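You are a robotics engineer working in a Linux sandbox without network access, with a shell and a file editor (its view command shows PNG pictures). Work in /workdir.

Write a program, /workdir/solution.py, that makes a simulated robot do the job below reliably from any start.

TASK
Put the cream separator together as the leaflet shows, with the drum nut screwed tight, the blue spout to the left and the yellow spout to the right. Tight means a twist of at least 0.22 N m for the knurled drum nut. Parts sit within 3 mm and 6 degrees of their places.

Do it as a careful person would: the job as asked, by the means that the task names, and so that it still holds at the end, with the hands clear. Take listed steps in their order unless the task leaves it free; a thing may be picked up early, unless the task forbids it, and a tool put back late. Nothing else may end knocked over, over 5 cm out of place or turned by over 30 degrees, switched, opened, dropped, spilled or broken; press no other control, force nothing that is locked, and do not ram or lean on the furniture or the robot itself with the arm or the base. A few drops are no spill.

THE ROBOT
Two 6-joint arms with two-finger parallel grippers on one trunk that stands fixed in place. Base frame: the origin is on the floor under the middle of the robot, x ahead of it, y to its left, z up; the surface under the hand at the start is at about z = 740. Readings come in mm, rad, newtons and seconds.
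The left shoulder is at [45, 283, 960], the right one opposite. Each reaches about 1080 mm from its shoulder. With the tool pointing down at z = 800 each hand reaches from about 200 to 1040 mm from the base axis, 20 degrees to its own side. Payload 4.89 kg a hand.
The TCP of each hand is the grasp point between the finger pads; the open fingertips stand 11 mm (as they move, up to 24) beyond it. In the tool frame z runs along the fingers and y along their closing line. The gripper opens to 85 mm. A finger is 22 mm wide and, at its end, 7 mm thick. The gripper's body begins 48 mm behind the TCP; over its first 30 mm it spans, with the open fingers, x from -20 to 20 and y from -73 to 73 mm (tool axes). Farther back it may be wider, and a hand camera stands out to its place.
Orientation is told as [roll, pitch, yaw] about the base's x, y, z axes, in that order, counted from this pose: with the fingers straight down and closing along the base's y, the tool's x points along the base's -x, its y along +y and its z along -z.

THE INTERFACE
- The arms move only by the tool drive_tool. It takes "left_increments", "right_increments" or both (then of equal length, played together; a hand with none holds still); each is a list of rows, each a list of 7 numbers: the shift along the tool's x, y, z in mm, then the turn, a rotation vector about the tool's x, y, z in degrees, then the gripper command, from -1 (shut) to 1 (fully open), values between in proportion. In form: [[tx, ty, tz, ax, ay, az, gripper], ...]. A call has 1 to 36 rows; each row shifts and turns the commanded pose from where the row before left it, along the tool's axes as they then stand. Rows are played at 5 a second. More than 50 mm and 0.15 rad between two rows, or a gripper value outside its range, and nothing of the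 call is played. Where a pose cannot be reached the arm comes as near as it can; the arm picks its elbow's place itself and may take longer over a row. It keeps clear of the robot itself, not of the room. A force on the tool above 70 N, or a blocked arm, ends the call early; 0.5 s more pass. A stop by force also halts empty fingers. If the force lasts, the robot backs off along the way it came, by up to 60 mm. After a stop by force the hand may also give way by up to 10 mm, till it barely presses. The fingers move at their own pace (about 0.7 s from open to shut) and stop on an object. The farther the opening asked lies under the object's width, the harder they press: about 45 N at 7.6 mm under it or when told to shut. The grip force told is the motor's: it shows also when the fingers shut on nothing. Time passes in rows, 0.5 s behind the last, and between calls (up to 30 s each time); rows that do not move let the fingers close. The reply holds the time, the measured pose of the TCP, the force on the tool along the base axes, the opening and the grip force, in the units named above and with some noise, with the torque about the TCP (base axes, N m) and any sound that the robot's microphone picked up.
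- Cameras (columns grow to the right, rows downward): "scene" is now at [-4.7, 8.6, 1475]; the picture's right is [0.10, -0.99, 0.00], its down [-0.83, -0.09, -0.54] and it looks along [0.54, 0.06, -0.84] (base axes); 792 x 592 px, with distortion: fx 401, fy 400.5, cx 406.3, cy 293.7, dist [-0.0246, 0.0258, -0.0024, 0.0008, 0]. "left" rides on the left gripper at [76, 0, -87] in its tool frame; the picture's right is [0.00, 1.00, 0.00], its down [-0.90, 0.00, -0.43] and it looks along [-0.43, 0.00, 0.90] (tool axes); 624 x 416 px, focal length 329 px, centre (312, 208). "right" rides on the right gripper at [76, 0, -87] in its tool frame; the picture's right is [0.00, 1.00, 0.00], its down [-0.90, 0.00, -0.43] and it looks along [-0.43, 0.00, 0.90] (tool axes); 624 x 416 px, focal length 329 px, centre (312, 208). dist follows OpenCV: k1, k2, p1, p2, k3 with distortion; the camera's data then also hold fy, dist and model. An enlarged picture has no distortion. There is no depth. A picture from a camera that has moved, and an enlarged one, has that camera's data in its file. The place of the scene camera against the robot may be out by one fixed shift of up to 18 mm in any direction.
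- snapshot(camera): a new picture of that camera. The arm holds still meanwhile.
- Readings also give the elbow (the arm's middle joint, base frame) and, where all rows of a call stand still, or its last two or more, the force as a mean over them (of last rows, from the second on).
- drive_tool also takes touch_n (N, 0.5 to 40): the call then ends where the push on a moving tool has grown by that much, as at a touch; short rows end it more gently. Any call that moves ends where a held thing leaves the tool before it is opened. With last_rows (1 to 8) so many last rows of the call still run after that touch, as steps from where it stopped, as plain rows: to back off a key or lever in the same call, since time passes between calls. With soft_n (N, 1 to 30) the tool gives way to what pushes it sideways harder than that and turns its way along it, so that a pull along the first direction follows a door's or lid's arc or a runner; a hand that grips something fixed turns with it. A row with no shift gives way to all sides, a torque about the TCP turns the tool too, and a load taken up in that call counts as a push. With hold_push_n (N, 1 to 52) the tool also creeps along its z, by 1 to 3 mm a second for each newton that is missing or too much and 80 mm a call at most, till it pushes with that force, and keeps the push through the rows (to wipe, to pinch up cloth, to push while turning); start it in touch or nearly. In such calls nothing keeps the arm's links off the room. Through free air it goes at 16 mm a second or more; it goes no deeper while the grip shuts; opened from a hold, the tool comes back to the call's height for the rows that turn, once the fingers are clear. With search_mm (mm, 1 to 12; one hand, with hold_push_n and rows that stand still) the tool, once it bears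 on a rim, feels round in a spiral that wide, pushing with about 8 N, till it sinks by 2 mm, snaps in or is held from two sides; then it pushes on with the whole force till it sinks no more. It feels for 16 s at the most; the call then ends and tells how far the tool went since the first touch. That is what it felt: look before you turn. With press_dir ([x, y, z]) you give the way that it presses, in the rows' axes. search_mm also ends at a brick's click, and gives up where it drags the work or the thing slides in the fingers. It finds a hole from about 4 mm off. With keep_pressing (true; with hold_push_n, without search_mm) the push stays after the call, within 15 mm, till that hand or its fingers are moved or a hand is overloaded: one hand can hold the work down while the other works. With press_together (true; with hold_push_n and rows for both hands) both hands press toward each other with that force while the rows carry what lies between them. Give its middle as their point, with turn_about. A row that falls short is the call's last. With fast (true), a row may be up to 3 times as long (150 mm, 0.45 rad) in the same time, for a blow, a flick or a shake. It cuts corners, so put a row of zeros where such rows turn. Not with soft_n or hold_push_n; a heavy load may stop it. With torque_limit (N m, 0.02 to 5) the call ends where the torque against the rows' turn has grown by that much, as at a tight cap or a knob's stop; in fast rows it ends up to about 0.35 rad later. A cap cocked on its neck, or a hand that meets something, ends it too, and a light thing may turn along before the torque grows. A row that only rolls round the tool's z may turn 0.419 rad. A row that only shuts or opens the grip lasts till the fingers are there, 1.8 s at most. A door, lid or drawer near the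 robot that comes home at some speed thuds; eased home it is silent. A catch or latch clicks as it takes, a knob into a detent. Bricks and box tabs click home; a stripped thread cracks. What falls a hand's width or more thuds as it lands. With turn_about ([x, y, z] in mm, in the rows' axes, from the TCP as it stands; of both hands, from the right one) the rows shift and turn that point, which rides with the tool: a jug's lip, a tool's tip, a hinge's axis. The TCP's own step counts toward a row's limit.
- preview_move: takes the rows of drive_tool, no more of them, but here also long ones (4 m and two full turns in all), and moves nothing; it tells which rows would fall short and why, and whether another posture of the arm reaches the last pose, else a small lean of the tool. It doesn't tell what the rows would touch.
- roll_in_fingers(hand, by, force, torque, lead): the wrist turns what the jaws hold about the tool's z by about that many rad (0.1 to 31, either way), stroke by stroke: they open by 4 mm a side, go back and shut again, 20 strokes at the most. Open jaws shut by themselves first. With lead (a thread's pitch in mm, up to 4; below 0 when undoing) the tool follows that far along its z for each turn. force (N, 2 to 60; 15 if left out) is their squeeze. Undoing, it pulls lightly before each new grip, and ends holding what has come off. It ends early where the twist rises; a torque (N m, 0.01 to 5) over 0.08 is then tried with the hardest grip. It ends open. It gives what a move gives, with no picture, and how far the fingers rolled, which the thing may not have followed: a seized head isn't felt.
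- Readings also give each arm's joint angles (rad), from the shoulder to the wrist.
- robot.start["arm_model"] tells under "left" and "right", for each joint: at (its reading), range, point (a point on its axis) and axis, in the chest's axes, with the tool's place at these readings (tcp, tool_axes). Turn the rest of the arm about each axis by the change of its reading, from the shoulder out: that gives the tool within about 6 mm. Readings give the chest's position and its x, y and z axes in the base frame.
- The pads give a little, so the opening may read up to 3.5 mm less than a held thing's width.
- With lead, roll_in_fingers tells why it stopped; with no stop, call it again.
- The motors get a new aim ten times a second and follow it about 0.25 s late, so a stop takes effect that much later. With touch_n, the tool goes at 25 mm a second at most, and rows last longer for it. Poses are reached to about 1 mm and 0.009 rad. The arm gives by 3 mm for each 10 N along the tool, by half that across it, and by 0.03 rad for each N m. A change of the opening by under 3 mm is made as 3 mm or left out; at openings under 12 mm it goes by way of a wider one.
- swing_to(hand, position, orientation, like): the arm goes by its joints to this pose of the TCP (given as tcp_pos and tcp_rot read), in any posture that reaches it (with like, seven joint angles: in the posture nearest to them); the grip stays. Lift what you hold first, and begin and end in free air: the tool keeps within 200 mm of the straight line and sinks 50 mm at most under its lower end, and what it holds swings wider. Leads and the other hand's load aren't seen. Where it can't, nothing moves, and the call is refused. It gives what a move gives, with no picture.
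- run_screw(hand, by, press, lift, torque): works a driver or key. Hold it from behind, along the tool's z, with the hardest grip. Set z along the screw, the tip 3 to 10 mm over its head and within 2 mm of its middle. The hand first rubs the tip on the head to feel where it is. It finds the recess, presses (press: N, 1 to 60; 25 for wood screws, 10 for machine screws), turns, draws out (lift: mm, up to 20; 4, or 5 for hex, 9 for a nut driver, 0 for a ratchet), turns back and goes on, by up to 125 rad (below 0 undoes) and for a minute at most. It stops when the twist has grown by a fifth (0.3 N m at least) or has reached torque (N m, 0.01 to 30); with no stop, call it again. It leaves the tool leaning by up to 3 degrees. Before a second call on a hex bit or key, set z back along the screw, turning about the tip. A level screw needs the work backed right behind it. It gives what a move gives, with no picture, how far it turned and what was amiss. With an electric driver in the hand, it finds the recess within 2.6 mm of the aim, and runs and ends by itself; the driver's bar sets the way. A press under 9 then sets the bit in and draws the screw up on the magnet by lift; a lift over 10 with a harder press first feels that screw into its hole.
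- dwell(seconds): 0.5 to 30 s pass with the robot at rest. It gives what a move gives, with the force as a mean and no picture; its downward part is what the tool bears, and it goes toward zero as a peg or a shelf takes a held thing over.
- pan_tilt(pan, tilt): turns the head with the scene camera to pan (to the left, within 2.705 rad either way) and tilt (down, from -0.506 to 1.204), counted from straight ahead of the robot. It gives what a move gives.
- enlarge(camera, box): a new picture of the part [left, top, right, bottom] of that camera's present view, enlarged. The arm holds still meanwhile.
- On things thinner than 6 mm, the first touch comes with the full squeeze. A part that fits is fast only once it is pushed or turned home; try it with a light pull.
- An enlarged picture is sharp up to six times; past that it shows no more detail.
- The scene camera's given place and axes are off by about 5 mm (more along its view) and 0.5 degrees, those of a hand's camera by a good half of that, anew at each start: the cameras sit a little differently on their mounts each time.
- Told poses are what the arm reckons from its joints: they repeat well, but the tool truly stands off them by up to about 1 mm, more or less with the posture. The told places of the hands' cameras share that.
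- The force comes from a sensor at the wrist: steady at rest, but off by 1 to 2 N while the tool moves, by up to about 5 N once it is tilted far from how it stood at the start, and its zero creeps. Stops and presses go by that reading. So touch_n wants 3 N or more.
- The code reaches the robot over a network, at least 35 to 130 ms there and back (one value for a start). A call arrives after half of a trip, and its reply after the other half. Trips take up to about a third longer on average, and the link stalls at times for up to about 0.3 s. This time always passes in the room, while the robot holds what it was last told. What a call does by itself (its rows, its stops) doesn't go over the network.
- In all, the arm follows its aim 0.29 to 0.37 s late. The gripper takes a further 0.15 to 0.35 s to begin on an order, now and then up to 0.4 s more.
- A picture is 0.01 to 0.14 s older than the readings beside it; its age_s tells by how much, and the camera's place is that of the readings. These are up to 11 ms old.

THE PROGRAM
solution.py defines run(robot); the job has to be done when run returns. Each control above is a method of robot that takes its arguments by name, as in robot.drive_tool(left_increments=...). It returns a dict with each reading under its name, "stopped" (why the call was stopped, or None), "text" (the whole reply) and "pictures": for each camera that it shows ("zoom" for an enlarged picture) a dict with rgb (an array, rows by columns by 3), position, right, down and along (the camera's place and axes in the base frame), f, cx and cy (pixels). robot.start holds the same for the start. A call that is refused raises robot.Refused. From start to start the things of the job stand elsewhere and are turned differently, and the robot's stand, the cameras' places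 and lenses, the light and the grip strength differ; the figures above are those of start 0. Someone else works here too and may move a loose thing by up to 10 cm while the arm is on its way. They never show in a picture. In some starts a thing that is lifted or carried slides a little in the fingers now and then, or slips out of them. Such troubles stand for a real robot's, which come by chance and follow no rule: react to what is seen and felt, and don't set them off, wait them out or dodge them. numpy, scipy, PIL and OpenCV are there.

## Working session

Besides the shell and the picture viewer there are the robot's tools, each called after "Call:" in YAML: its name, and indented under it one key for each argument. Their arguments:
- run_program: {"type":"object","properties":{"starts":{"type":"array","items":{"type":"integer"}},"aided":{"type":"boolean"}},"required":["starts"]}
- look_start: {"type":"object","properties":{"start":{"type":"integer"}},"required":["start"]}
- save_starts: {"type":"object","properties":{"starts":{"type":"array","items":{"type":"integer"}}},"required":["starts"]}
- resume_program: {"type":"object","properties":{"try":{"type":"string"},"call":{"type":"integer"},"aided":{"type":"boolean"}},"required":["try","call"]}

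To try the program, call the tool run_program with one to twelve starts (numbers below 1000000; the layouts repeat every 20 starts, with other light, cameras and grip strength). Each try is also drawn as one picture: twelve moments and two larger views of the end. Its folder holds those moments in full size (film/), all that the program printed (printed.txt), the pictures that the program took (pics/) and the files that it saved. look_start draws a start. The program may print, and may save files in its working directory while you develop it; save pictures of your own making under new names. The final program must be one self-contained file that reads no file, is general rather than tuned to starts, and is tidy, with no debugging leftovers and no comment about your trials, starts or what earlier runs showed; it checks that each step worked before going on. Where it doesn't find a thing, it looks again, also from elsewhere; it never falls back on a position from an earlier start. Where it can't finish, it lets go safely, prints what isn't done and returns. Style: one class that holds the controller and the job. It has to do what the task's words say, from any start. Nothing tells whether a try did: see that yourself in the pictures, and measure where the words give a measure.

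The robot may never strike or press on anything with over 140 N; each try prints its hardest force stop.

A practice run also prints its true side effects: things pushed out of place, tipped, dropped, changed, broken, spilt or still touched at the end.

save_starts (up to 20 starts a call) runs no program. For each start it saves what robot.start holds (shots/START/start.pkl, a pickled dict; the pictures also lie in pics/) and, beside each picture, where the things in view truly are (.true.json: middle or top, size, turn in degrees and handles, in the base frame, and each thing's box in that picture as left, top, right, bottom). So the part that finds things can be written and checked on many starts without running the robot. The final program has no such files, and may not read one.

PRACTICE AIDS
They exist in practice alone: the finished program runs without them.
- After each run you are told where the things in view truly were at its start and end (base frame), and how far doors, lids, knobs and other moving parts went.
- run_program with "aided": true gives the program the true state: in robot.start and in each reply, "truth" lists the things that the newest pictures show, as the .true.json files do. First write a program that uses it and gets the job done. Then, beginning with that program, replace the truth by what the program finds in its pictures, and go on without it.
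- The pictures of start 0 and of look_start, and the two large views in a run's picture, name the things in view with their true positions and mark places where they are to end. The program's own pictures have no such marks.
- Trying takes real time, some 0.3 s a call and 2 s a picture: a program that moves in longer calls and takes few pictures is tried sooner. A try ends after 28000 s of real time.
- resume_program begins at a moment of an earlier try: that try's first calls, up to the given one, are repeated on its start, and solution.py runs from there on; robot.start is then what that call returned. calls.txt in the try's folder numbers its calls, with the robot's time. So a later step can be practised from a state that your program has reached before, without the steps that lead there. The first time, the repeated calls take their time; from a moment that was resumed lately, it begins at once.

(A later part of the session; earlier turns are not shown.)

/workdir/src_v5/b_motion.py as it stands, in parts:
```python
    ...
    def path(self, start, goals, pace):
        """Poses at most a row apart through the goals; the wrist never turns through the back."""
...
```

Call:
run_program:
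  starts: [1032,1033,1034,1035,1036,1037,1038,1039,1040,1041,1042,1043]

```text
start 1032: the program ran to its end; ended at 660 s after 328 calls; force stops 0; side effects: none; picture: runs/048_start1032/film.png
truly, at the start (base frame, mm): separator motor middle [566.0, 142.0, 792.0], turned -93.0 degrees; drum base middle [470.0, -42.0, 799.0], turned -3.0 degrees; rubber seal middle [379.0, 218.0, 759.0], turned -96.0 degrees; cone disc middle [635.0, -8.0, 753.0], turned 81.0 degrees; cone disc middle [608.0, -93.0, 753.0], turned -2.0 degrees; cone disc middle [524.0, -153.0, 753.0], turned -79.0 degrees; cone disc middle [748.0, 240.0, 753.0], turned 171.0 degrees; cone disc middle [699.0, -135.0, 753.0], turned -109.0 degrees; cone disc middle [691.0, -239.0, 753.0], turned 137.0 degrees; parting disc middle [782.0, -371.0, 755.0], turned -38.0 degrees; drum hood middle [564.0, -273.0, 786.0], turned -88.0 degrees; skim milk spout middle [465.0, 522.0, 777.0], turned 78.0 degrees; cream spout middle [402.0, -231.0, 763.0], turned -86.0 degrees; float chamber middle [585.0, 325.0, 771.0], turned -90.0 degrees; float middle [480.0, 272.0, 752.0], turned 88.0 degrees; milk bowl middle [669.0, 530.0, 781.0], turned 170.0 degrees
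truly, at the end (base frame, mm): separator motor middle [566.0, 142.0, 792.0], turned -93.0 degrees; drum base middle [566.0, 142.0, 873.0], turned 88.0 degrees; rubber seal middle [566.0, 142.0, 825.0], turned -65.0 degrees; cone disc middle [566.0, 142.0, 856.0], turned -1.0 degrees; cone disc middle [566.0, 142.0, 864.0], turned -77.0 degrees; cone disc middle [566.0, 142.0, 848.0], turned 169.0 degrees; skim milk spout middle [567.0, 171.0, 875.0], turned 89.0 degrees; cream spout middle [566.0, 113.0, 907.0], turned -90.0 degrees; float chamber middle [567.0, 142.0, 941.0], turned -105.0 degrees; float middle [567.0, 142.0, 953.0], turned 73.0 degrees; milk bowl middle [567.0, 142.0, 1005.0], turned 170.0 degrees; milk stopper middle [567.0, 142.0, 1023.0], turned -96.0 degrees; knurled drum nut middle [566.0, 142.0, 927.0], turned -40.0 degrees; drying board middle [383.0, 250.0, 751.0], turned -96.0 degrees
The separator is assembled.

start 1033: the program ran to its end; ended at 845 s after 434 calls; force stops 0; side effects: none; picture: runs/048_start1033/film.png
truly, at the start (base frame, mm): separator motor middle [453.0, 145.0, 792.0], turned -92.0 degrees; drum base middle [284.0, -30.0, 799.0], turned -85.0 degrees; rubber seal middle [305.0, 223.0, 759.0], turned -92.0 degrees; cone disc middle [395.0, -11.0, 753.0], turned -100.0 degrees; cone disc middle [609.0, -64.0, 753.0], turned 88.0 degrees; cone disc middle [435.0, -205.0, 753.0], turned -123.0 degrees; cone disc middle [640.0, 199.0, 753.0], turned -167.0 degrees; cone disc middle [600.0, -152.0, 753.0], turned -19.0 degrees; cone disc middle [476.0, 14.0, 753.0], turned 84.0 degrees; parting disc middle [602.0, -336.0, 755.0], turned -40.0 degrees; drum hood middle [435.0,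 -358.0, 786.0], turned -70.0 degrees; skim milk spout middle [309.0, 450.0, 777.0], turned 93.0 degrees; cream spout middle [301.0, -246.0, 763.0], turned -89.0 degrees; float chamber middle [483.0, 321.0, 771.0], turned -73.0 degrees; float middle [621.0, 378.0, 752.0], turned -94.0 degrees; milk bowl middle [550.0, 612.0, 781.0], turned -47.0 degrees
truly, at the end (base frame, mm): separator motor middle [453.0, 145.0, 792.0], turned -92.0 degrees; drum base middle [453.0, 144.0, 873.0], turned -92.0 degrees; drum hood middle [452.0, 144.0, 874.0], turned -70.0 degrees; skim milk spout middle [452.0, 173.0, 875.0], turned 90.0 degrees; cream spout middle [452.0, 116.0, 907.0], turned -91.0 degrees; float chamber middle [452.0, 145.0, 941.0], turned -87.0 degrees; float middle [453.0, 145.0, 953.0], turned -95.0 degrees; milk bowl middle [453.0, 144.0, 1005.0], turned -47.0 degrees; milk stopper middle [452.0, 144.0, 1023.0], turned -92.0 degrees; knurled drum nut middle [453.0, 144.0, 927.0], turned -30.0 degrees; drying board middle [306.0, 255.0, 751.0], turned -92.0 degrees
Trouble: stopped in row 5 (left hand): the held thing left the tool; the commanded pose is now the measured one.
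Trouble: stopped in row 5 (right hand): the held thing left the tool; the commanded pose is now the measured one.
Trouble: stopped in row 8 (right hand): the held thing left the tool; the commanded pose is now the measured one.
The separator is assembled.

start 1034: the program ran to its end; ended at 658 s after 329 calls; force stops 0; side effects: none; picture: runs/048_start1034/film.png
truly, at the start (base frame, mm): separator motor middle [567.0, 42.0, 792.0], turned -89.0 degrees; drum base middle [458.0, -117.0, 799.0], turned -92.0 degrees; rubber seal middle [422.0, 92.0, 759.0], turned -92.0 degrees; cone disc middle [567.0, -95.0, 753.0], turned -92.0 degrees; cone disc middle [567.0, -189.0, 753.0], turned -99.0 degrees; cone disc middle [540.0, -296.0, 753.0], turned -75.0 degrees; cone disc middle [713.0, 76.0, 753.0], turned 103.0 degrees; cone disc middle [717.0, -174.0, 753.0], turned 111.0 degrees; cone disc middle [698.0, -297.0, 753.0], turned -107.0 degrees; parting disc middle [718.0, -407.0, 755.0], turned 129.0 degrees; drum hood middle [557.0, -420.0, 786.0], turned 108.0 degrees; skim milk spout middle [414.0, 391.0, 777.0], turned 93.0 degrees; cream spout middle [398.0, -321.0, 763.0], turned -88.0 degrees; float chamber middle [599.0, 239.0, 771.0], turned -82.0 degrees; float middle [756.0, 221.0, 752.0], turned -159.0 degrees; milk bowl middle [680.0, 458.0, 781.0], turned -173.0 degrees
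truly, at the end (base frame, mm): separator motor middle [567.0, 42.0, 792.0], turned -89.0 degrees; drum base middle [567.0, 43.0, 873.0], turned -88.0 degrees; rubber seal middle [567.0, 43.0, 825.0], turned -47.0 degrees; cone disc middle [567.0, 42.0, 840.0], turned -103.0 degrees; cone disc middle [566.0, 43.0, 856.0], turned -98.0 degrees; cone disc middle [567.0, 42.0, 848.0], turned 107.0 degrees; skim milk spout middle [567.0, 71.0, 875.0], turned 91.0 degrees; cream spout middle [568.0, 13.0, 907.0], turned -89.0 degrees; float chamber middle [567.0, 42.0, 941.0], turned -98.0 degrees; milk bowl middle [567.0, 42.0, 1005.0], turned -173.0 degrees; milk stopper middle [567.0, 42.0, 1023.0], turned -92.0 degrees; knurled drum nut middle [567.0, 43.0, 927.0], turned 135.0 degrees; drying board middle [423.0, 124.0, 751.0], turned -92.0 degrees
The separator is assembled.

start 1035: the program ran to its end; ended at 674 s after 343 calls; force stops 0; side effects: none; picture: runs/048_start1035/film.png
truly, at the start (base frame, mm): separator motor middle [470.0, 100.0, 792.0], turned -90.0 degrees; drum base middle [304.0, -73.0, 799.0], turned 31.0 degrees; rubber seal middle [291.0, 169.0, 759.0], turned -104.0 degrees; cone disc middle [478.0, -48.0, 753.0], turned -129.0 degrees; cone disc middle [461.0, -153.0, 753.0], turned -86.0 degrees; cone disc middle [467.0, -235.0, 753.0], turned -89.0 degrees; cone disc middle [655.0, 67.0, 753.0], turned 169.0 degrees; cone disc middle [607.0, -51.0, 753.0], turned 180.0 degrees; cone disc middle [407.0, -453.0, 753.0], turned -98.0 degrees; parting disc middle [596.0, -177.0, 755.0], turned -33.0 degrees; drum hood middle [449.0, -320.0, 786.0], turned -92.0 degrees; skim milk spout middle [291.0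, 451.0, 777.0], turned -100.0 degrees; cream spout middle [307.0, -292.0, 763.0], turned -85.0 degrees; float chamber middle [569.0, 288.0, 771.0], turned 177.0 degrees; float middle [404.0, 230.0, 752.0], turned 106.0 degrees; milk bowl middle [541.0, 512.0, 781.0], turned -70.0 degrees
truly, at the end (base frame, mm): separator motor middle [470.0, 100.0, 792.0], turned -90.0 degrees; drum base middle [470.0, 101.0, 873.0], turned 91.0 degrees; rubber seal middle [470.0, 101.0, 825.0], turned -90.0 degrees; cone disc middle [470.0, 101.0, 840.0], turned -133.0 degrees; cone disc middle [470.0, 101.0, 864.0], turned -85.0 degrees; cone disc middle [470.0, 101.0, 848.0], turned -178.0 degrees; cone disc middle [470.0, 101.0, 856.0], turned -178.0 degrees; parting disc middle [470.0, 101.0, 890.0], turned -46.0 degrees; skim milk spout middle [471.0, 129.0, 875.0], turned 90.0 degrees; cream spout middle [470.0, 71.0, 907.0], turned -90.0 degrees; float chamber middle [470.0, 100.0, 941.0], turned 176.0 degrees; float middle [471.0, 101.0, 953.0], turned 106.0 degrees; milk bowl middle [471.0, 100.0, 1005.0], turned -70.0 degrees; milk stopper middle [471.0, 100.0, 1023.0], turned -104.0 degrees; knurled drum nut middle [470.0, 101.0, 927.0], turned 76.0 degrees; drying board middle [299.0, 200.0, 751.0], turned -104.0 degrees
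The separator is assembled.

start 1036: the program ran to its end; ended at 719 s after 352 calls; force stops 0; side effects: none; picture: runs/048_start1036/film.png
truly, at the start (base frame, mm): separator motor middle [556.0, 89.0, 792.0], turned -77.0 degrees; drum base middle [382.0, 29.0, 799.0], turned -176.0 degrees; rubber seal middle [384.0, 153.0, 759.0], turned -91.0 degrees; cone disc middle [607.0, -123.0, 753.0], turned 0.0 degrees; cone disc middle [734.0, -309.0, 753.0], turned -178.0 degrees; cone disc middle [550.0, -207.0, 753.0], turned -96.0 degrees; cone disc middle [712.0, 140.0, 753.0], turned -139.0 degrees; cone disc middle [704.0, -65.0, 753.0], turned -45.0 degrees; cone disc middle [718.0, -201.0, 753.0], turned -102.0 degrees; parting disc middle [532.0, -314.0, 755.0], turned 164.0 degrees; drum hood middle [650.0, -409.0, 786.0], turned -90.0 degrees; skim milk spout middle [410.0, 351.0, 777.0], turned -4.0 degrees; cream spout middle [408.0, -273.0, 763.0], turned -94.0 degrees; float chamber middle [585.0, 275.0, 771.0], turned -90.0 degrees; float middle [698.0, 235.0, 752.0], turned -11.0 degrees; milk bowl middle [739.0, 539.0, 781.0], turned 41.0 degrees
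truly, at the end (base frame, mm): separator motor middle [556.0, 89.0, 792.0], turned -89.0 degrees; rubber seal middle [557.0, 90.0, 825.0], turned -73.0 degrees; skim milk spout middle [556.0, 118.0, 875.0], turned 92.0 degrees; cream spout middle [557.0, 60.0, 907.0], turned -90.0 degrees; float chamber middle [556.0, 89.0, 941.0], turned -105.0 degrees; milk bowl middle [556.0, 89.0, 1005.0], turned 41.0 degrees; milk stopper middle [556.0, 89.0, 1023.0], turned -91.0 degrees; drying board middle [385.0, 184.0, 751.0], turned -91.0 degrees
The separator is assembled.

start 1037: the program ran to its end; ended at 911 s after 464 calls; force stops 0; side effects: none; picture: runs/048_start1037/film.png
truly, at the start (base frame, mm): separator motor middle [525.0, 153.0, 792.0], turned -91.0 degrees; drum base middle [426.0, -37.0, 799.0], turned -63.0 degrees; rubber seal middle [343.0, 156.0, 759.0], turned -94.0 degrees; cone disc middle [609.0, -105.0, 753.0], turned -80.0 degrees; cone disc middle [626.0, -212.0, 753.0], turned -32.0 degrees; cone disc middle [579.0, -363.0, 753.0], turned 88.0 degrees; cone disc middle [557.0, 6.0, 753.0], turned -52.0 degrees; cone disc middle [698.0, 187.0, 753.0], turned -12.0 degrees; cone disc middle [486.0, -190.0, 753.0], turned 97.0 degrees; parting disc middle [464.0, -380.0, 755.0], turned -5.0 degrees; drum hood middle [492.0, -280.0, 786.0], turned -90.0 degrees; skim milk spout middle [421.0, 424.0, 777.0], turned 175.0 degrees; cream spout middle [358.0, -227.0, 763.0], turned -85.0 degrees; float chamber middle [628.0, 323.0, 771.0], turned -93.0 degrees; float middle [481.0, 305.0, 752.0], turned -164.0 degrees; milk bowl middle [643.0, 526.0, 781.0], turned -10.0 degrees
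truly, at the end (base frame, mm): separator motor middle [525.0, 153.0, 792.0], turned -91.0 degrees; drum base middle [525.0, 154.0, 873.0], turned -90.0 degrees; rubber seal middle [525.0, 154.0, 825.0], turned -78.0 degrees; cone disc middle [525.0, 153.0, 856.0], turned -96.0 degrees; cone disc middle [525.0, 153.0, 872.0], turned -43.0 degrees; cone disc middle [525.0, 153.0, 840.0], turned -48.0 degrees; cone disc middle [525.0, 154.0, 848.0], turned -14.0 degrees; cone disc middle [525.0, 153.0, 864.0], turned 128.0 degrees; parting disc middle [525.0, 154.0, 890.0], turned -4.0 degrees; drum hood middle [525.0, 154.0, 874.0], turned 16.0 degrees; skim milk spout middle [526.0, 182.0, 875.0], turned 90.0 degrees; cream spout middle [525.0, 125.0, 907.0], turned -91.0 degrees; float chamber middle [525.0, 153.0, 941.0], turned -93.0 degrees; float middle [525.0, 153.0, 953.0], turned -165.0 degrees; milk bowl middle [525.0, 154.0, 1005.0], turned -10.0 degrees; milk stopper middle [525.0, 154.0, 1023.0], turned -95.0 degrees
Trouble: stopped in row 11 (left hand): the held thing left the tool; the commanded pose is now the measured one.
Trouble: stopped in row 7 (right hand): the held thing left the tool; the commanded pose is now the measured one.
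Trouble: stopped in row 15 (right hand): the held thing left the tool; the commanded pose is now the measured one.
The separator is assembled.

start 1038: the program ran to its end; ended at 676 s after 328 calls; force stops 0; side effects: none; picture: runs/048_start1038/film.png
truly, at the start (base frame, mm): separator motor middle [546.0, 147.0, 792.0], turned -91.0 degrees; drum base middle [434.0, -30.0, 799.0], turned -95.0 degrees; rubber seal middle [392.0, 228.0, 759.0], turned -98.0 degrees; cone disc middle [600.0, 1.0, 753.0], turned -66.0 degrees; cone disc middle [580.0, -96.0, 753.0], turned -89.0 degrees; cone disc middle [567.0, -178.0, 753.0], turned -96.0 degrees; cone disc middle [720.0, 175.0, 753.0], turned 1.0 degrees; cone disc middle [695.0, -101.0, 753.0], turned 179.0 degrees; cone disc middle [659.0, -179.0, 753.0], turned -89.0 degrees; parting disc middle [664.0, -307.0, 755.0], turned 121.0 degrees; drum hood middle [542.0, -280.0, 786.0], turned -90.0 degrees; skim milk spout middle [421.0, 518.0, 777.0], turned -101.0 degrees; cream spout middle [414.0, -255.0, 763.0], turned -95.0 degrees; float chamber middle [585.0, 325.0, 771.0], turned -90.0 degrees; float middle [487.0, 275.0, 752.0], turned -90.0 degrees; milk bowl middle [761.0, 490.0, 781.0], turned 87.0 degrees
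truly, at the end (base frame, mm): separator motor middle [546.0, 147.0, 792.0], turned -91.0 degrees; drum base middle [546.0, 147.0, 873.0], turned -91.0 degrees; rubber seal middle [547.0, 148.0, 825.0], turned -72.0 degrees; cone disc middle [546.0, 147.0, 856.0], turned -88.0 degrees; cone disc middle [546.0, 147.0, 872.0], turned -111.0 degrees; cone disc middle [546.0, 147.0, 848.0], turned 1.0 degrees; cone disc middle [546.0, 147.0, 880.0], turned -88.0 degrees; skim milk spout middle [548.0, 176.0, 875.0], turned 89.0 degrees; cream spout middle [546.0, 119.0, 907.0], turned -90.0 degrees; float chamber middle [546.0, 147.0, 941.0], turned -105.0 degrees; float middle [546.0, 147.0, 953.0], turned -89.0 degrees; milk bowl middle [546.0, 148.0, 1005.0], turned 87.0 degrees; milk stopper middle [546.0, 148.0, 1023.0], turned -98.0 degrees; knurled drum nut middle [546.0, 147.0, 927.0], turned 47.0 degrees; drying board middle [396.0, 260.0, 751.0], turned -98.0 degrees
The separator is assembled.

start 1039: the program ran to its end; ended at 694 s after 331 calls; force stops 0; side effects: none; picture: runs/048_start1039/film.png
truly, at the start (base frame, mm): separator motor middle [470.0, 150.0, 792.0], turned -90.0 degrees; drum base middle [300.0, -34.0, 799.0], turned 93.0 degrees; rubber seal middle [279.0, 159.0, 759.0], turned -96.0 degrees; cone disc middle [645.0, 190.0, 753.0], turned 170.0 degrees; cone disc middle [481.0, -143.0, 753.0], turned 162.0 degrees; cone disc middle [458.0, -17.0, 753.0], turned -161.0 degrees; cone disc middle [599.0, -44.0, 753.0], turned -6.0 degrees; cone disc middle [587.0, -146.0, 753.0], turned -173.0 degrees; cone disc middle [575.0, -239.0, 753.0], turned 55.0 degrees; parting disc middle [529.0, -393.0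, 755.0], turned -15.0 degrees; drum hood middle [465.0, -246.0, 786.0], turned -113.0 degrees; skim milk spout middle [308.0, 526.0, 777.0], turned -77.0 degrees; cream spout middle [329.0, -265.0, 763.0], turned -86.0 degrees; float chamber middle [502.0, 360.0, 771.0], turned -96.0 degrees; float middle [656.0, 328.0, 752.0], turned 0.0 degrees; milk bowl middle [549.0, 563.0, 781.0], turned 169.0 degrees
truly, at the end (base frame, mm): separator motor middle [470.0, 150.0, 792.0], turned -90.0 degrees; drum base middle [470.0, 150.0, 873.0], turned 90.0 degrees; rubber seal middle [470.0, 150.0, 825.0], turned -81.0 degrees; cone disc middle [470.0, 149.0, 848.0], turned 167.0 degrees; cone disc middle [470.0, 149.0, 864.0], turned 162.0 degrees; cone disc middle [470.0, 149.0, 840.0], turned -166.0 degrees; cone disc middle [470.0, 149.0, 856.0], turned -7.0 degrees; cone disc middle [470.0, 149.0, 872.0], turned -172.0 degrees; skim milk spout middle [470.0, 179.0, 875.0], turned 90.0 degrees; cream spout middle [470.0, 121.0, 907.0], turned -90.0 degrees; float chamber middle [470.0, 150.0, 941.0], turned -96.0 degrees; float middle [471.0, 150.0, 953.0], turned 0.0 degrees; milk bowl middle [471.0, 150.0, 1005.0], turned 169.0 degrees; milk stopper middle [470.0, 149.0, 1023.0], turned -96.0 degrees; knurled drum nut middle [470.0, 150.0, 927.0], turned -25.0 degrees; drying board middle [282.0, 191.0, 751.0], turned -96.0 degrees
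The separator is assembled.

start 1040: the program ran to its end; ended at 774 s after 406 calls; force stops 0; side effects: none; picture: runs/048_start1040/film.png
truly, at the start (base frame, mm): separator motor middle [470.0, 100.0, 792.0], turned -90.0 degrees; drum base middle [295.0, -92.0, 799.0], turned -84.0 degrees; rubber seal middle [273.0, 177.0, 759.0], turned -95.0 degrees; cone disc middle [456.0, -133.0, 753.0], turned -81.0 degrees; cone disc middle [608.0, -106.0, 753.0], turned 73.0 degrees; cone disc middle [472.0, -224.0, 753.0], turned -77.0 degrees; cone disc middle [560.0, -359.0, 753.0], turned -50.0 degrees; cone disc middle [611.0, 94.0, 753.0], turned 35.0 degrees; cone disc middle [612.0, -256.0, 753.0], turned 150.0 degrees; parting disc middle [516.0, -473.0, 755.0], turned -49.0 degrees; drum hood middle [444.0, -322.0, 786.0], turned -89.0 degrees; skim milk spout middle [310.0, 429.0, 777.0], turned 93.0 degrees; cream spout middle [299.0, -271.0, 763.0], turned -87.0 degrees; float chamber middle [584.0, 266.0, 771.0], turned -5.0 degrees; float middle [426.0, 424.0, 752.0], turned -173.0 degrees; milk bowl middle [596.0, 507.0, 781.0], turned 113.0 degrees
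truly, at the end (base frame, mm): separator motor middle [470.0, 100.0, 792.0], turned -90.0 degrees; drum hood middle [470.0, 99.0, 874.0], turned -90.0 degrees; skim milk spout middle [471.0, 129.0, 875.0], turned 90.0 degrees; cream spout middle [470.0, 71.0, 907.0], turned -90.0 degrees; float chamber middle [469.0, 100.0, 941.0], turned -5.0 degrees; float middle [470.0, 100.0, 953.0], turned -174.0 degrees; milk bowl middle [470.0, 101.0, 1005.0], turned 109.0 degrees; milk stopper middle [469.0, 101.0, 1023.0], turned -95.0 degrees; knurled drum nut middle [470.0, 100.0, 927.0], turned -25.0 degrees; drying board middle [275.0, 208.0, 751.0], turned -95.0 degrees
Trouble: stopped in row 10 (right hand): the held thing left the tool; the commanded pose is now the measured one.
Trouble: stopped in row 6 (right hand): the held thing left the tool; the commanded pose is now the measured one.
The separator is assembled.

start 1041: the program ran to its end; ended at 704 s after 343 calls; force stops 0; side effects: none; picture: runs/048_start1041/film.png
truly, at the start (base frame, mm): separator motor middle [470.0, 100.0, 792.0], turned -90.0 degrees; drum base middle [318.0, -71.0, 799.0], turned 28.0 degrees; rubber seal middle [274.0, 165.0, 759.0], turned -94.0 degrees; cone disc middle [471.0, -67.0, 753.0], turned -161.0 degrees; cone disc middle [611.0, 146.0, 753.0], turned 12.0 degrees; cone disc middle [453.0, -165.0, 753.0], turned -75.0 degrees; cone disc middle [591.0, -80.0, 753.0], turned 178.0 degrees; cone disc middle [603.0, 50.0, 753.0], turned 124.0 degrees; cone disc middle [583.0, -220.0, 753.0], turned -7.0 degrees; parting disc middle [583.0, -372.0, 755.0], turned 113.0 degrees; drum hood middle [438.0, -356.0, 786.0], turned -91.0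 degrees; skim milk spout middle [418.0, 469.0, 777.0], turned 93.0 degrees; cream spout middle [308.0, -305.0, 763.0], turned -85.0 degrees; float chamber middle [499.0, 293.0, 771.0], turned -89.0 degrees; float middle [389.0, 220.0, 752.0], turned -96.0 degrees; milk bowl middle [725.0, 328.0, 781.0], turned -157.0 degrees
truly, at the end (base frame, mm): separator motor middle [470.0, 100.0, 792.0], turned -90.0 degrees; drum base middle [470.0, 100.0, 873.0], turned 91.0 degrees; rubber seal middle [469.0, 100.0, 825.0], turned -108.0 degrees; cone disc middle [470.0, 100.0, 856.0], turned -163.0 degrees; cone disc middle [470.0, 100.0, 848.0], turned 17.0 degrees; cone disc middle [470.0, 99.0, 872.0], turned -73.0 degrees; cone disc middle [470.0, 100.0, 864.0], turned -164.0 degrees; cone disc middle [470.0, 100.0, 840.0], turned 134.0 degrees; cone disc middle [470.0, 100.0, 880.0], turned -7.0 degrees; skim milk spout middle [470.0, 129.0, 875.0], turned 90.0 degrees; cream spout middle [470.0, 71.0, 907.0], turned -90.0 degrees; float chamber middle [470.0, 100.0, 941.0], turned -104.0 degrees; float middle [471.0, 100.0, 953.0], turned -111.0 degrees; milk bowl middle [470.0, 100.0, 1005.0], turned -157.0 degrees; milk stopper middle [470.0, 99.0, 1023.0], turned -94.0 degrees; knurled drum nut middle [470.0, 100.0, 927.0], turned 88.0 degrees
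The separator is assembled.

start 1042: the program ran to its end; ended at 719 s after 356 calls; force stops 0; side effects: none; picture: runs/048_start1042/film.png
truly, at the start (base frame, mm): separator motor middle [557.0, 90.0, 792.0], turned 177.0 degrees; drum base middle [340.0, -84.0, 799.0], turned -91.0 degrees; rubber seal middle [301.0, 125.0, 759.0], turned -92.0 degrees; cone disc middle [451.0, -63.0, 753.0], turned -83.0 degrees; cone disc middle [447.0, -149.0, 753.0], turned -78.0 degrees; cone disc middle [452.0, -239.0, 753.0], turned -84.0 degrees; cone disc middle [561.0, -52.0, 753.0], turned -90.0 degrees; cone disc middle [597.0, -136.0, 753.0], turned -89.0 degrees; cone disc middle [549.0, -226.0, 753.0], turned -91.0 degrees; parting disc middle [588.0, -325.0, 755.0], turned -100.0 degrees; drum hood middle [421.0, -418.0, 786.0], turned -78.0 degrees; skim milk spout middle [329.0, 410.0, 777.0], turned 94.0 degrees; cream spout middle [321.0, -247.0, 763.0], turned -88.0 degrees; float chamber middle [538.0, 306.0, 771.0], turned -107.0 degrees; float middle [397.0, 156.0, 752.0], turned -44.0 degrees; milk bowl middle [520.0, 528.0, 781.0], turned 9.0 degrees
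truly, at the end (base frame, mm): separator motor middle [555.0, 87.0, 792.0], turned -91.0 degrees; drum base middle [555.0, 87.0, 873.0], turned -90.0 degrees; cone disc middle [555.0, 87.0, 848.0], turned -80.0 degrees; skim milk spout middle [555.0, 116.0, 875.0], turned 90.0 degrees; cream spout middle [556.0, 58.0, 907.0], turned -90.0 degrees; float chamber middle [555.0, 87.0, 941.0], turned -106.0 degrees; milk bowl middle [556.0, 87.0, 1005.0], turned 9.0 degrees; milk stopper middle [555.0, 87.0, 1023.0], turned -93.0 degrees; knurled drum nut middle [555.0, 87.0, 927.0], turned -163.0 degrees; drying board middle [303.0, 157.0, 751.0], turned -92.0 degrees
The separator is assembled.

start 1043: the program ran to its end; ended at 712 s after 358 calls; force stops 0; side effects: none; picture: runs/048_start1043/film.png
truly, at the start (base frame, mm): separator motor middle [504.0, 102.0, 792.0], turned -179.0 degrees; drum base middle [338.0, -59.0, 799.0], turned 39.0 degrees; rubber seal middle [295.0, 183.0, 759.0], turned -93.0 degrees; cone disc middle [456.0, -74.0, 753.0], turned -110.0 degrees; cone disc middle [461.0, -169.0, 753.0], turned 90.0 degrees; cone disc middle [450.0, -274.0, 753.0], turned -152.0 degrees; cone disc middle [589.0, -28.0, 753.0], turned -90.0 degrees; cone disc middle [545.0, -108.0, 753.0], turned -78.0 degrees; cone disc middle [583.0, -224.0, 753.0], turned -79.0 degrees; parting disc middle [561.0, -416.0, 755.0], turned 109.0 degrees; drum hood middle [392.0, -455.0, 786.0], turned -75.0 degrees; skim milk spout middle [309.0, 440.0, 777.0], turned 96.0 degrees; cream spout middle [321.0, -270.0, 763.0], turned -89.0 degrees; float chamber middle [578.0, 286.0, 771.0], turned -82.0 degrees; float middle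 [450.0, 282.0, 752.0], turned -1.0 degrees; milk bowl middle [514.0, 525.0, 781.0], turned -161.0 degrees
truly, at the end (base frame, mm): separator motor middle [504.0, 100.0, 792.0], turned -91.0 degrees; drum base middle [504.0, 100.0, 873.0], turned 90.0 degrees; skim milk spout middle [504.0, 128.0, 875.0], turned 90.0 degrees; cream spout middle [505.0, 71.0, 907.0], turned -90.0 degrees; float chamber middle [504.0, 100.0, 941.0], turned -82.0 degrees; milk bowl middle [505.0, 100.0, 1005.0], turned -161.0 degrees; milk stopper middle [504.0, 100.0, 1023.0], turned -93.0 degrees; knurled drum nut middle [504.0, 100.0, 927.0], turned -72.0 degrees; drying board middle [297.0, 215.0, 751.0], turned -93.0 degrees
The separator is assembled.
```

```bash
cd /workdir; ls runs/048_start1032/film; ls runs/048_start1032/pics | tail -12; ls runs/048_start1032/pics | wc -l; grep -n "roll_in" runs/048_start10*/calls.txt | tr '\n' ' '; sed -n 1,3p runs/048_start1032/calls.txt
```

```text
00_0s.png
01_31s.png
02_75s.png
03_96s.png
04_128s.png
05_166s.png
06_208s.png
07_260s.png
08_327s.png
09_419s.png
10_542s.png
11_660s.png
345_zoom.json
345_zoom.png
351_zoom.json
351_zoom.png
354_zoom.json
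354_zoom.png
358_zoom.json
358_zoom.png
362_zoom.json
362_zoom.png
368_zoom.json
368_zoom.png
178
runs/048_start1032/calls.txt:220:220 419.1 s roll_in_fingers runs/048_start1032/calls.txt:221:221 462.6 s roll_in_fingers runs/048_start1032/calls.txt:222:222 478.0 s roll_in_fingers runs/048_start1033/calls.txt:291:291 533.8 s roll_in_fingers runs/048_start1033/calls.txt:292:292 576.3 s roll_in_fingers runs/048_start1033/calls.txt:293:293 601.4 s roll_in_fingers runs/048_start1034/calls.txt:221:221 417.8 s roll_in_fingers runs/048_start1034/calls.txt:222:222 450.8 s roll_in_fingers runs/048_start1034/calls.txt:223:223 475.2 s roll_in_fingers runs/048_start1035/calls.txt:235:235 432.4 s roll_in_fingers runs/048_start1035/calls.txt:236:236 474.2 s roll_in_fingers runs/048_start1035/calls.txt:237:237 489.2 s roll_in_fingers runs/048_start1036/calls.txt:244:244 466.4 s roll_in_fingers runs/048_start1036/calls.txt:245:245 510.0 s roll_in_fingers runs/048_start1036/calls.txt:246:246 526.0 s roll_in_fingers runs/048_start1037/calls.txt:356:356 666.1 s roll_in_fingers runs/048_start1037/calls.txt:357:357 709.4 s roll_in_fingers runs/048_start1037/calls.txt:358:358 725.5 s roll_in_fingers runs/048_start1038/calls.txt:221:221 421.3 s roll_in_fingers runs/048_start1038/calls.txt:222:222 463.7 s roll_in_fingers runs/048_start1038/calls.txt:223:223 488.9 s roll_in_fingers runs/048_start1039/calls.txt:223:223 440.1 s roll_in_fingers runs/048_start1039/calls.txt:224:224 483.2 s roll_in_fingers runs/048_start1039/calls.txt:225:225 498.6 s roll_in_fingers runs/048_start1040/calls.txt:238:238 448.9 s roll_in_fingers runs/048_start1040/calls.txt:239:239 491.9 s roll_in_fingers runs/048_start1040/calls.txt:240:240 507.0 s roll_in_fingers runs/048_start1041/calls.txt:235:235 455.6 s roll_in_fingers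 runs/048_start1041/calls.txt:236:236 499.0 s roll_in_fingers runs/048_start1041/calls.txt:237:237 515.9 s roll_in_fingers runs/048_start1042/calls.txt:248:248 472.8 s roll_in_fingers runs/048_start1042/calls.txt:249:249 516.9 s roll_in_fingers runs/048_start1042/calls.txt:250:250 532.3 s roll_in_fingers runs/048_start1043/calls.txt:250:250 470.1 s roll_in_fingers runs/048_start1043/calls.txt:251:251 503.8 s roll_in_fingers runs/048_start1043/calls.txt:252:252 528.2 s roll_in_fingers 1 1.1 s drive_tool
2 3.3 s drive_tool
3 3.4 s snapshot
```

```bash
cd /workdir; cat > dev/verify.py <<'E'
"""verify.py RUN: montage of end views and of the check pictures of each try"""
import sys,glob,os,re
from PIL import Image,ImageDraw
run=sys.argv[1]; dirs=sorted(glob.glob(f'runs/{run}_start*'))
W,H=400,300
ends=Image.new('RGB',(W*4,H*((len(dirs)+3)//4)))
for i,d in enumerate(dirs):
    im=Image.open(d+'/film.png').crop((52,600,588,1000)).resize((W,H)); ImageDraw.Draw(im).text((4,4),d[-4:],fill='white')
    ends.paste(im,(i%4*W,i//4*H))
ends.save(f'/tmp/ends_{run}.png')
w,h=198,132
rows=[]
for d in dirs:
    calls=[l.split() for l in open(d+'/calls.txt') if l[0].isdigit()]
    shots=[int(c[0]) for c in calls if c[3] in('snapshot','enlarge')]
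    kinds={int(c[0]):c[3] for c in calls}
    files=sorted(f for f in glob.glob(d+'/pics/*.png') if not os.path.basename(f).startswith('000'))
    assert len(files)==len(shots),(d,len(files),len(shots))
    roll=max(n for n,k in kinds.items() if k=='roll_in_fingers')
    # a check picture follows a run of drive calls that began with a release, and precedes a preview or the parking
    checks=[(n,f) for n,f in zip(shots,files) if kinds[n]=='enlarge' and (kinds.get(n+1)=='preview_move' or n==shots[-1] or kinds.get(n+2)=='preview_move' and kinds.get(n+1)=='drive_tool' and kinds.get(n-2)=='drive_tool' and kinds.get(n-3)=='drive_tool')]
    before=[f for n,f in checks if n<roll][-2:]; after=[f for n,f in checks if n>roll]
    rows.append((d,before+after[:1]+after[-4:]))
sheet=Image.new('RGB',(w*7,h*len(rows)))
for r,(d,fs) in enumerate(rows):
    for c,f in enumerate(fs):
        im=Image.open(f).convert('RGB').resize((w,h)); ImageDraw.Draw(im).text((2,2),d[-4:],fill='white'); sheet.paste(im,(c*w,r*h))
sheet.save(f'/tmp/checks_{run}.png')
E
python3 dev/verify.py 048
```

```text
(no output)
```

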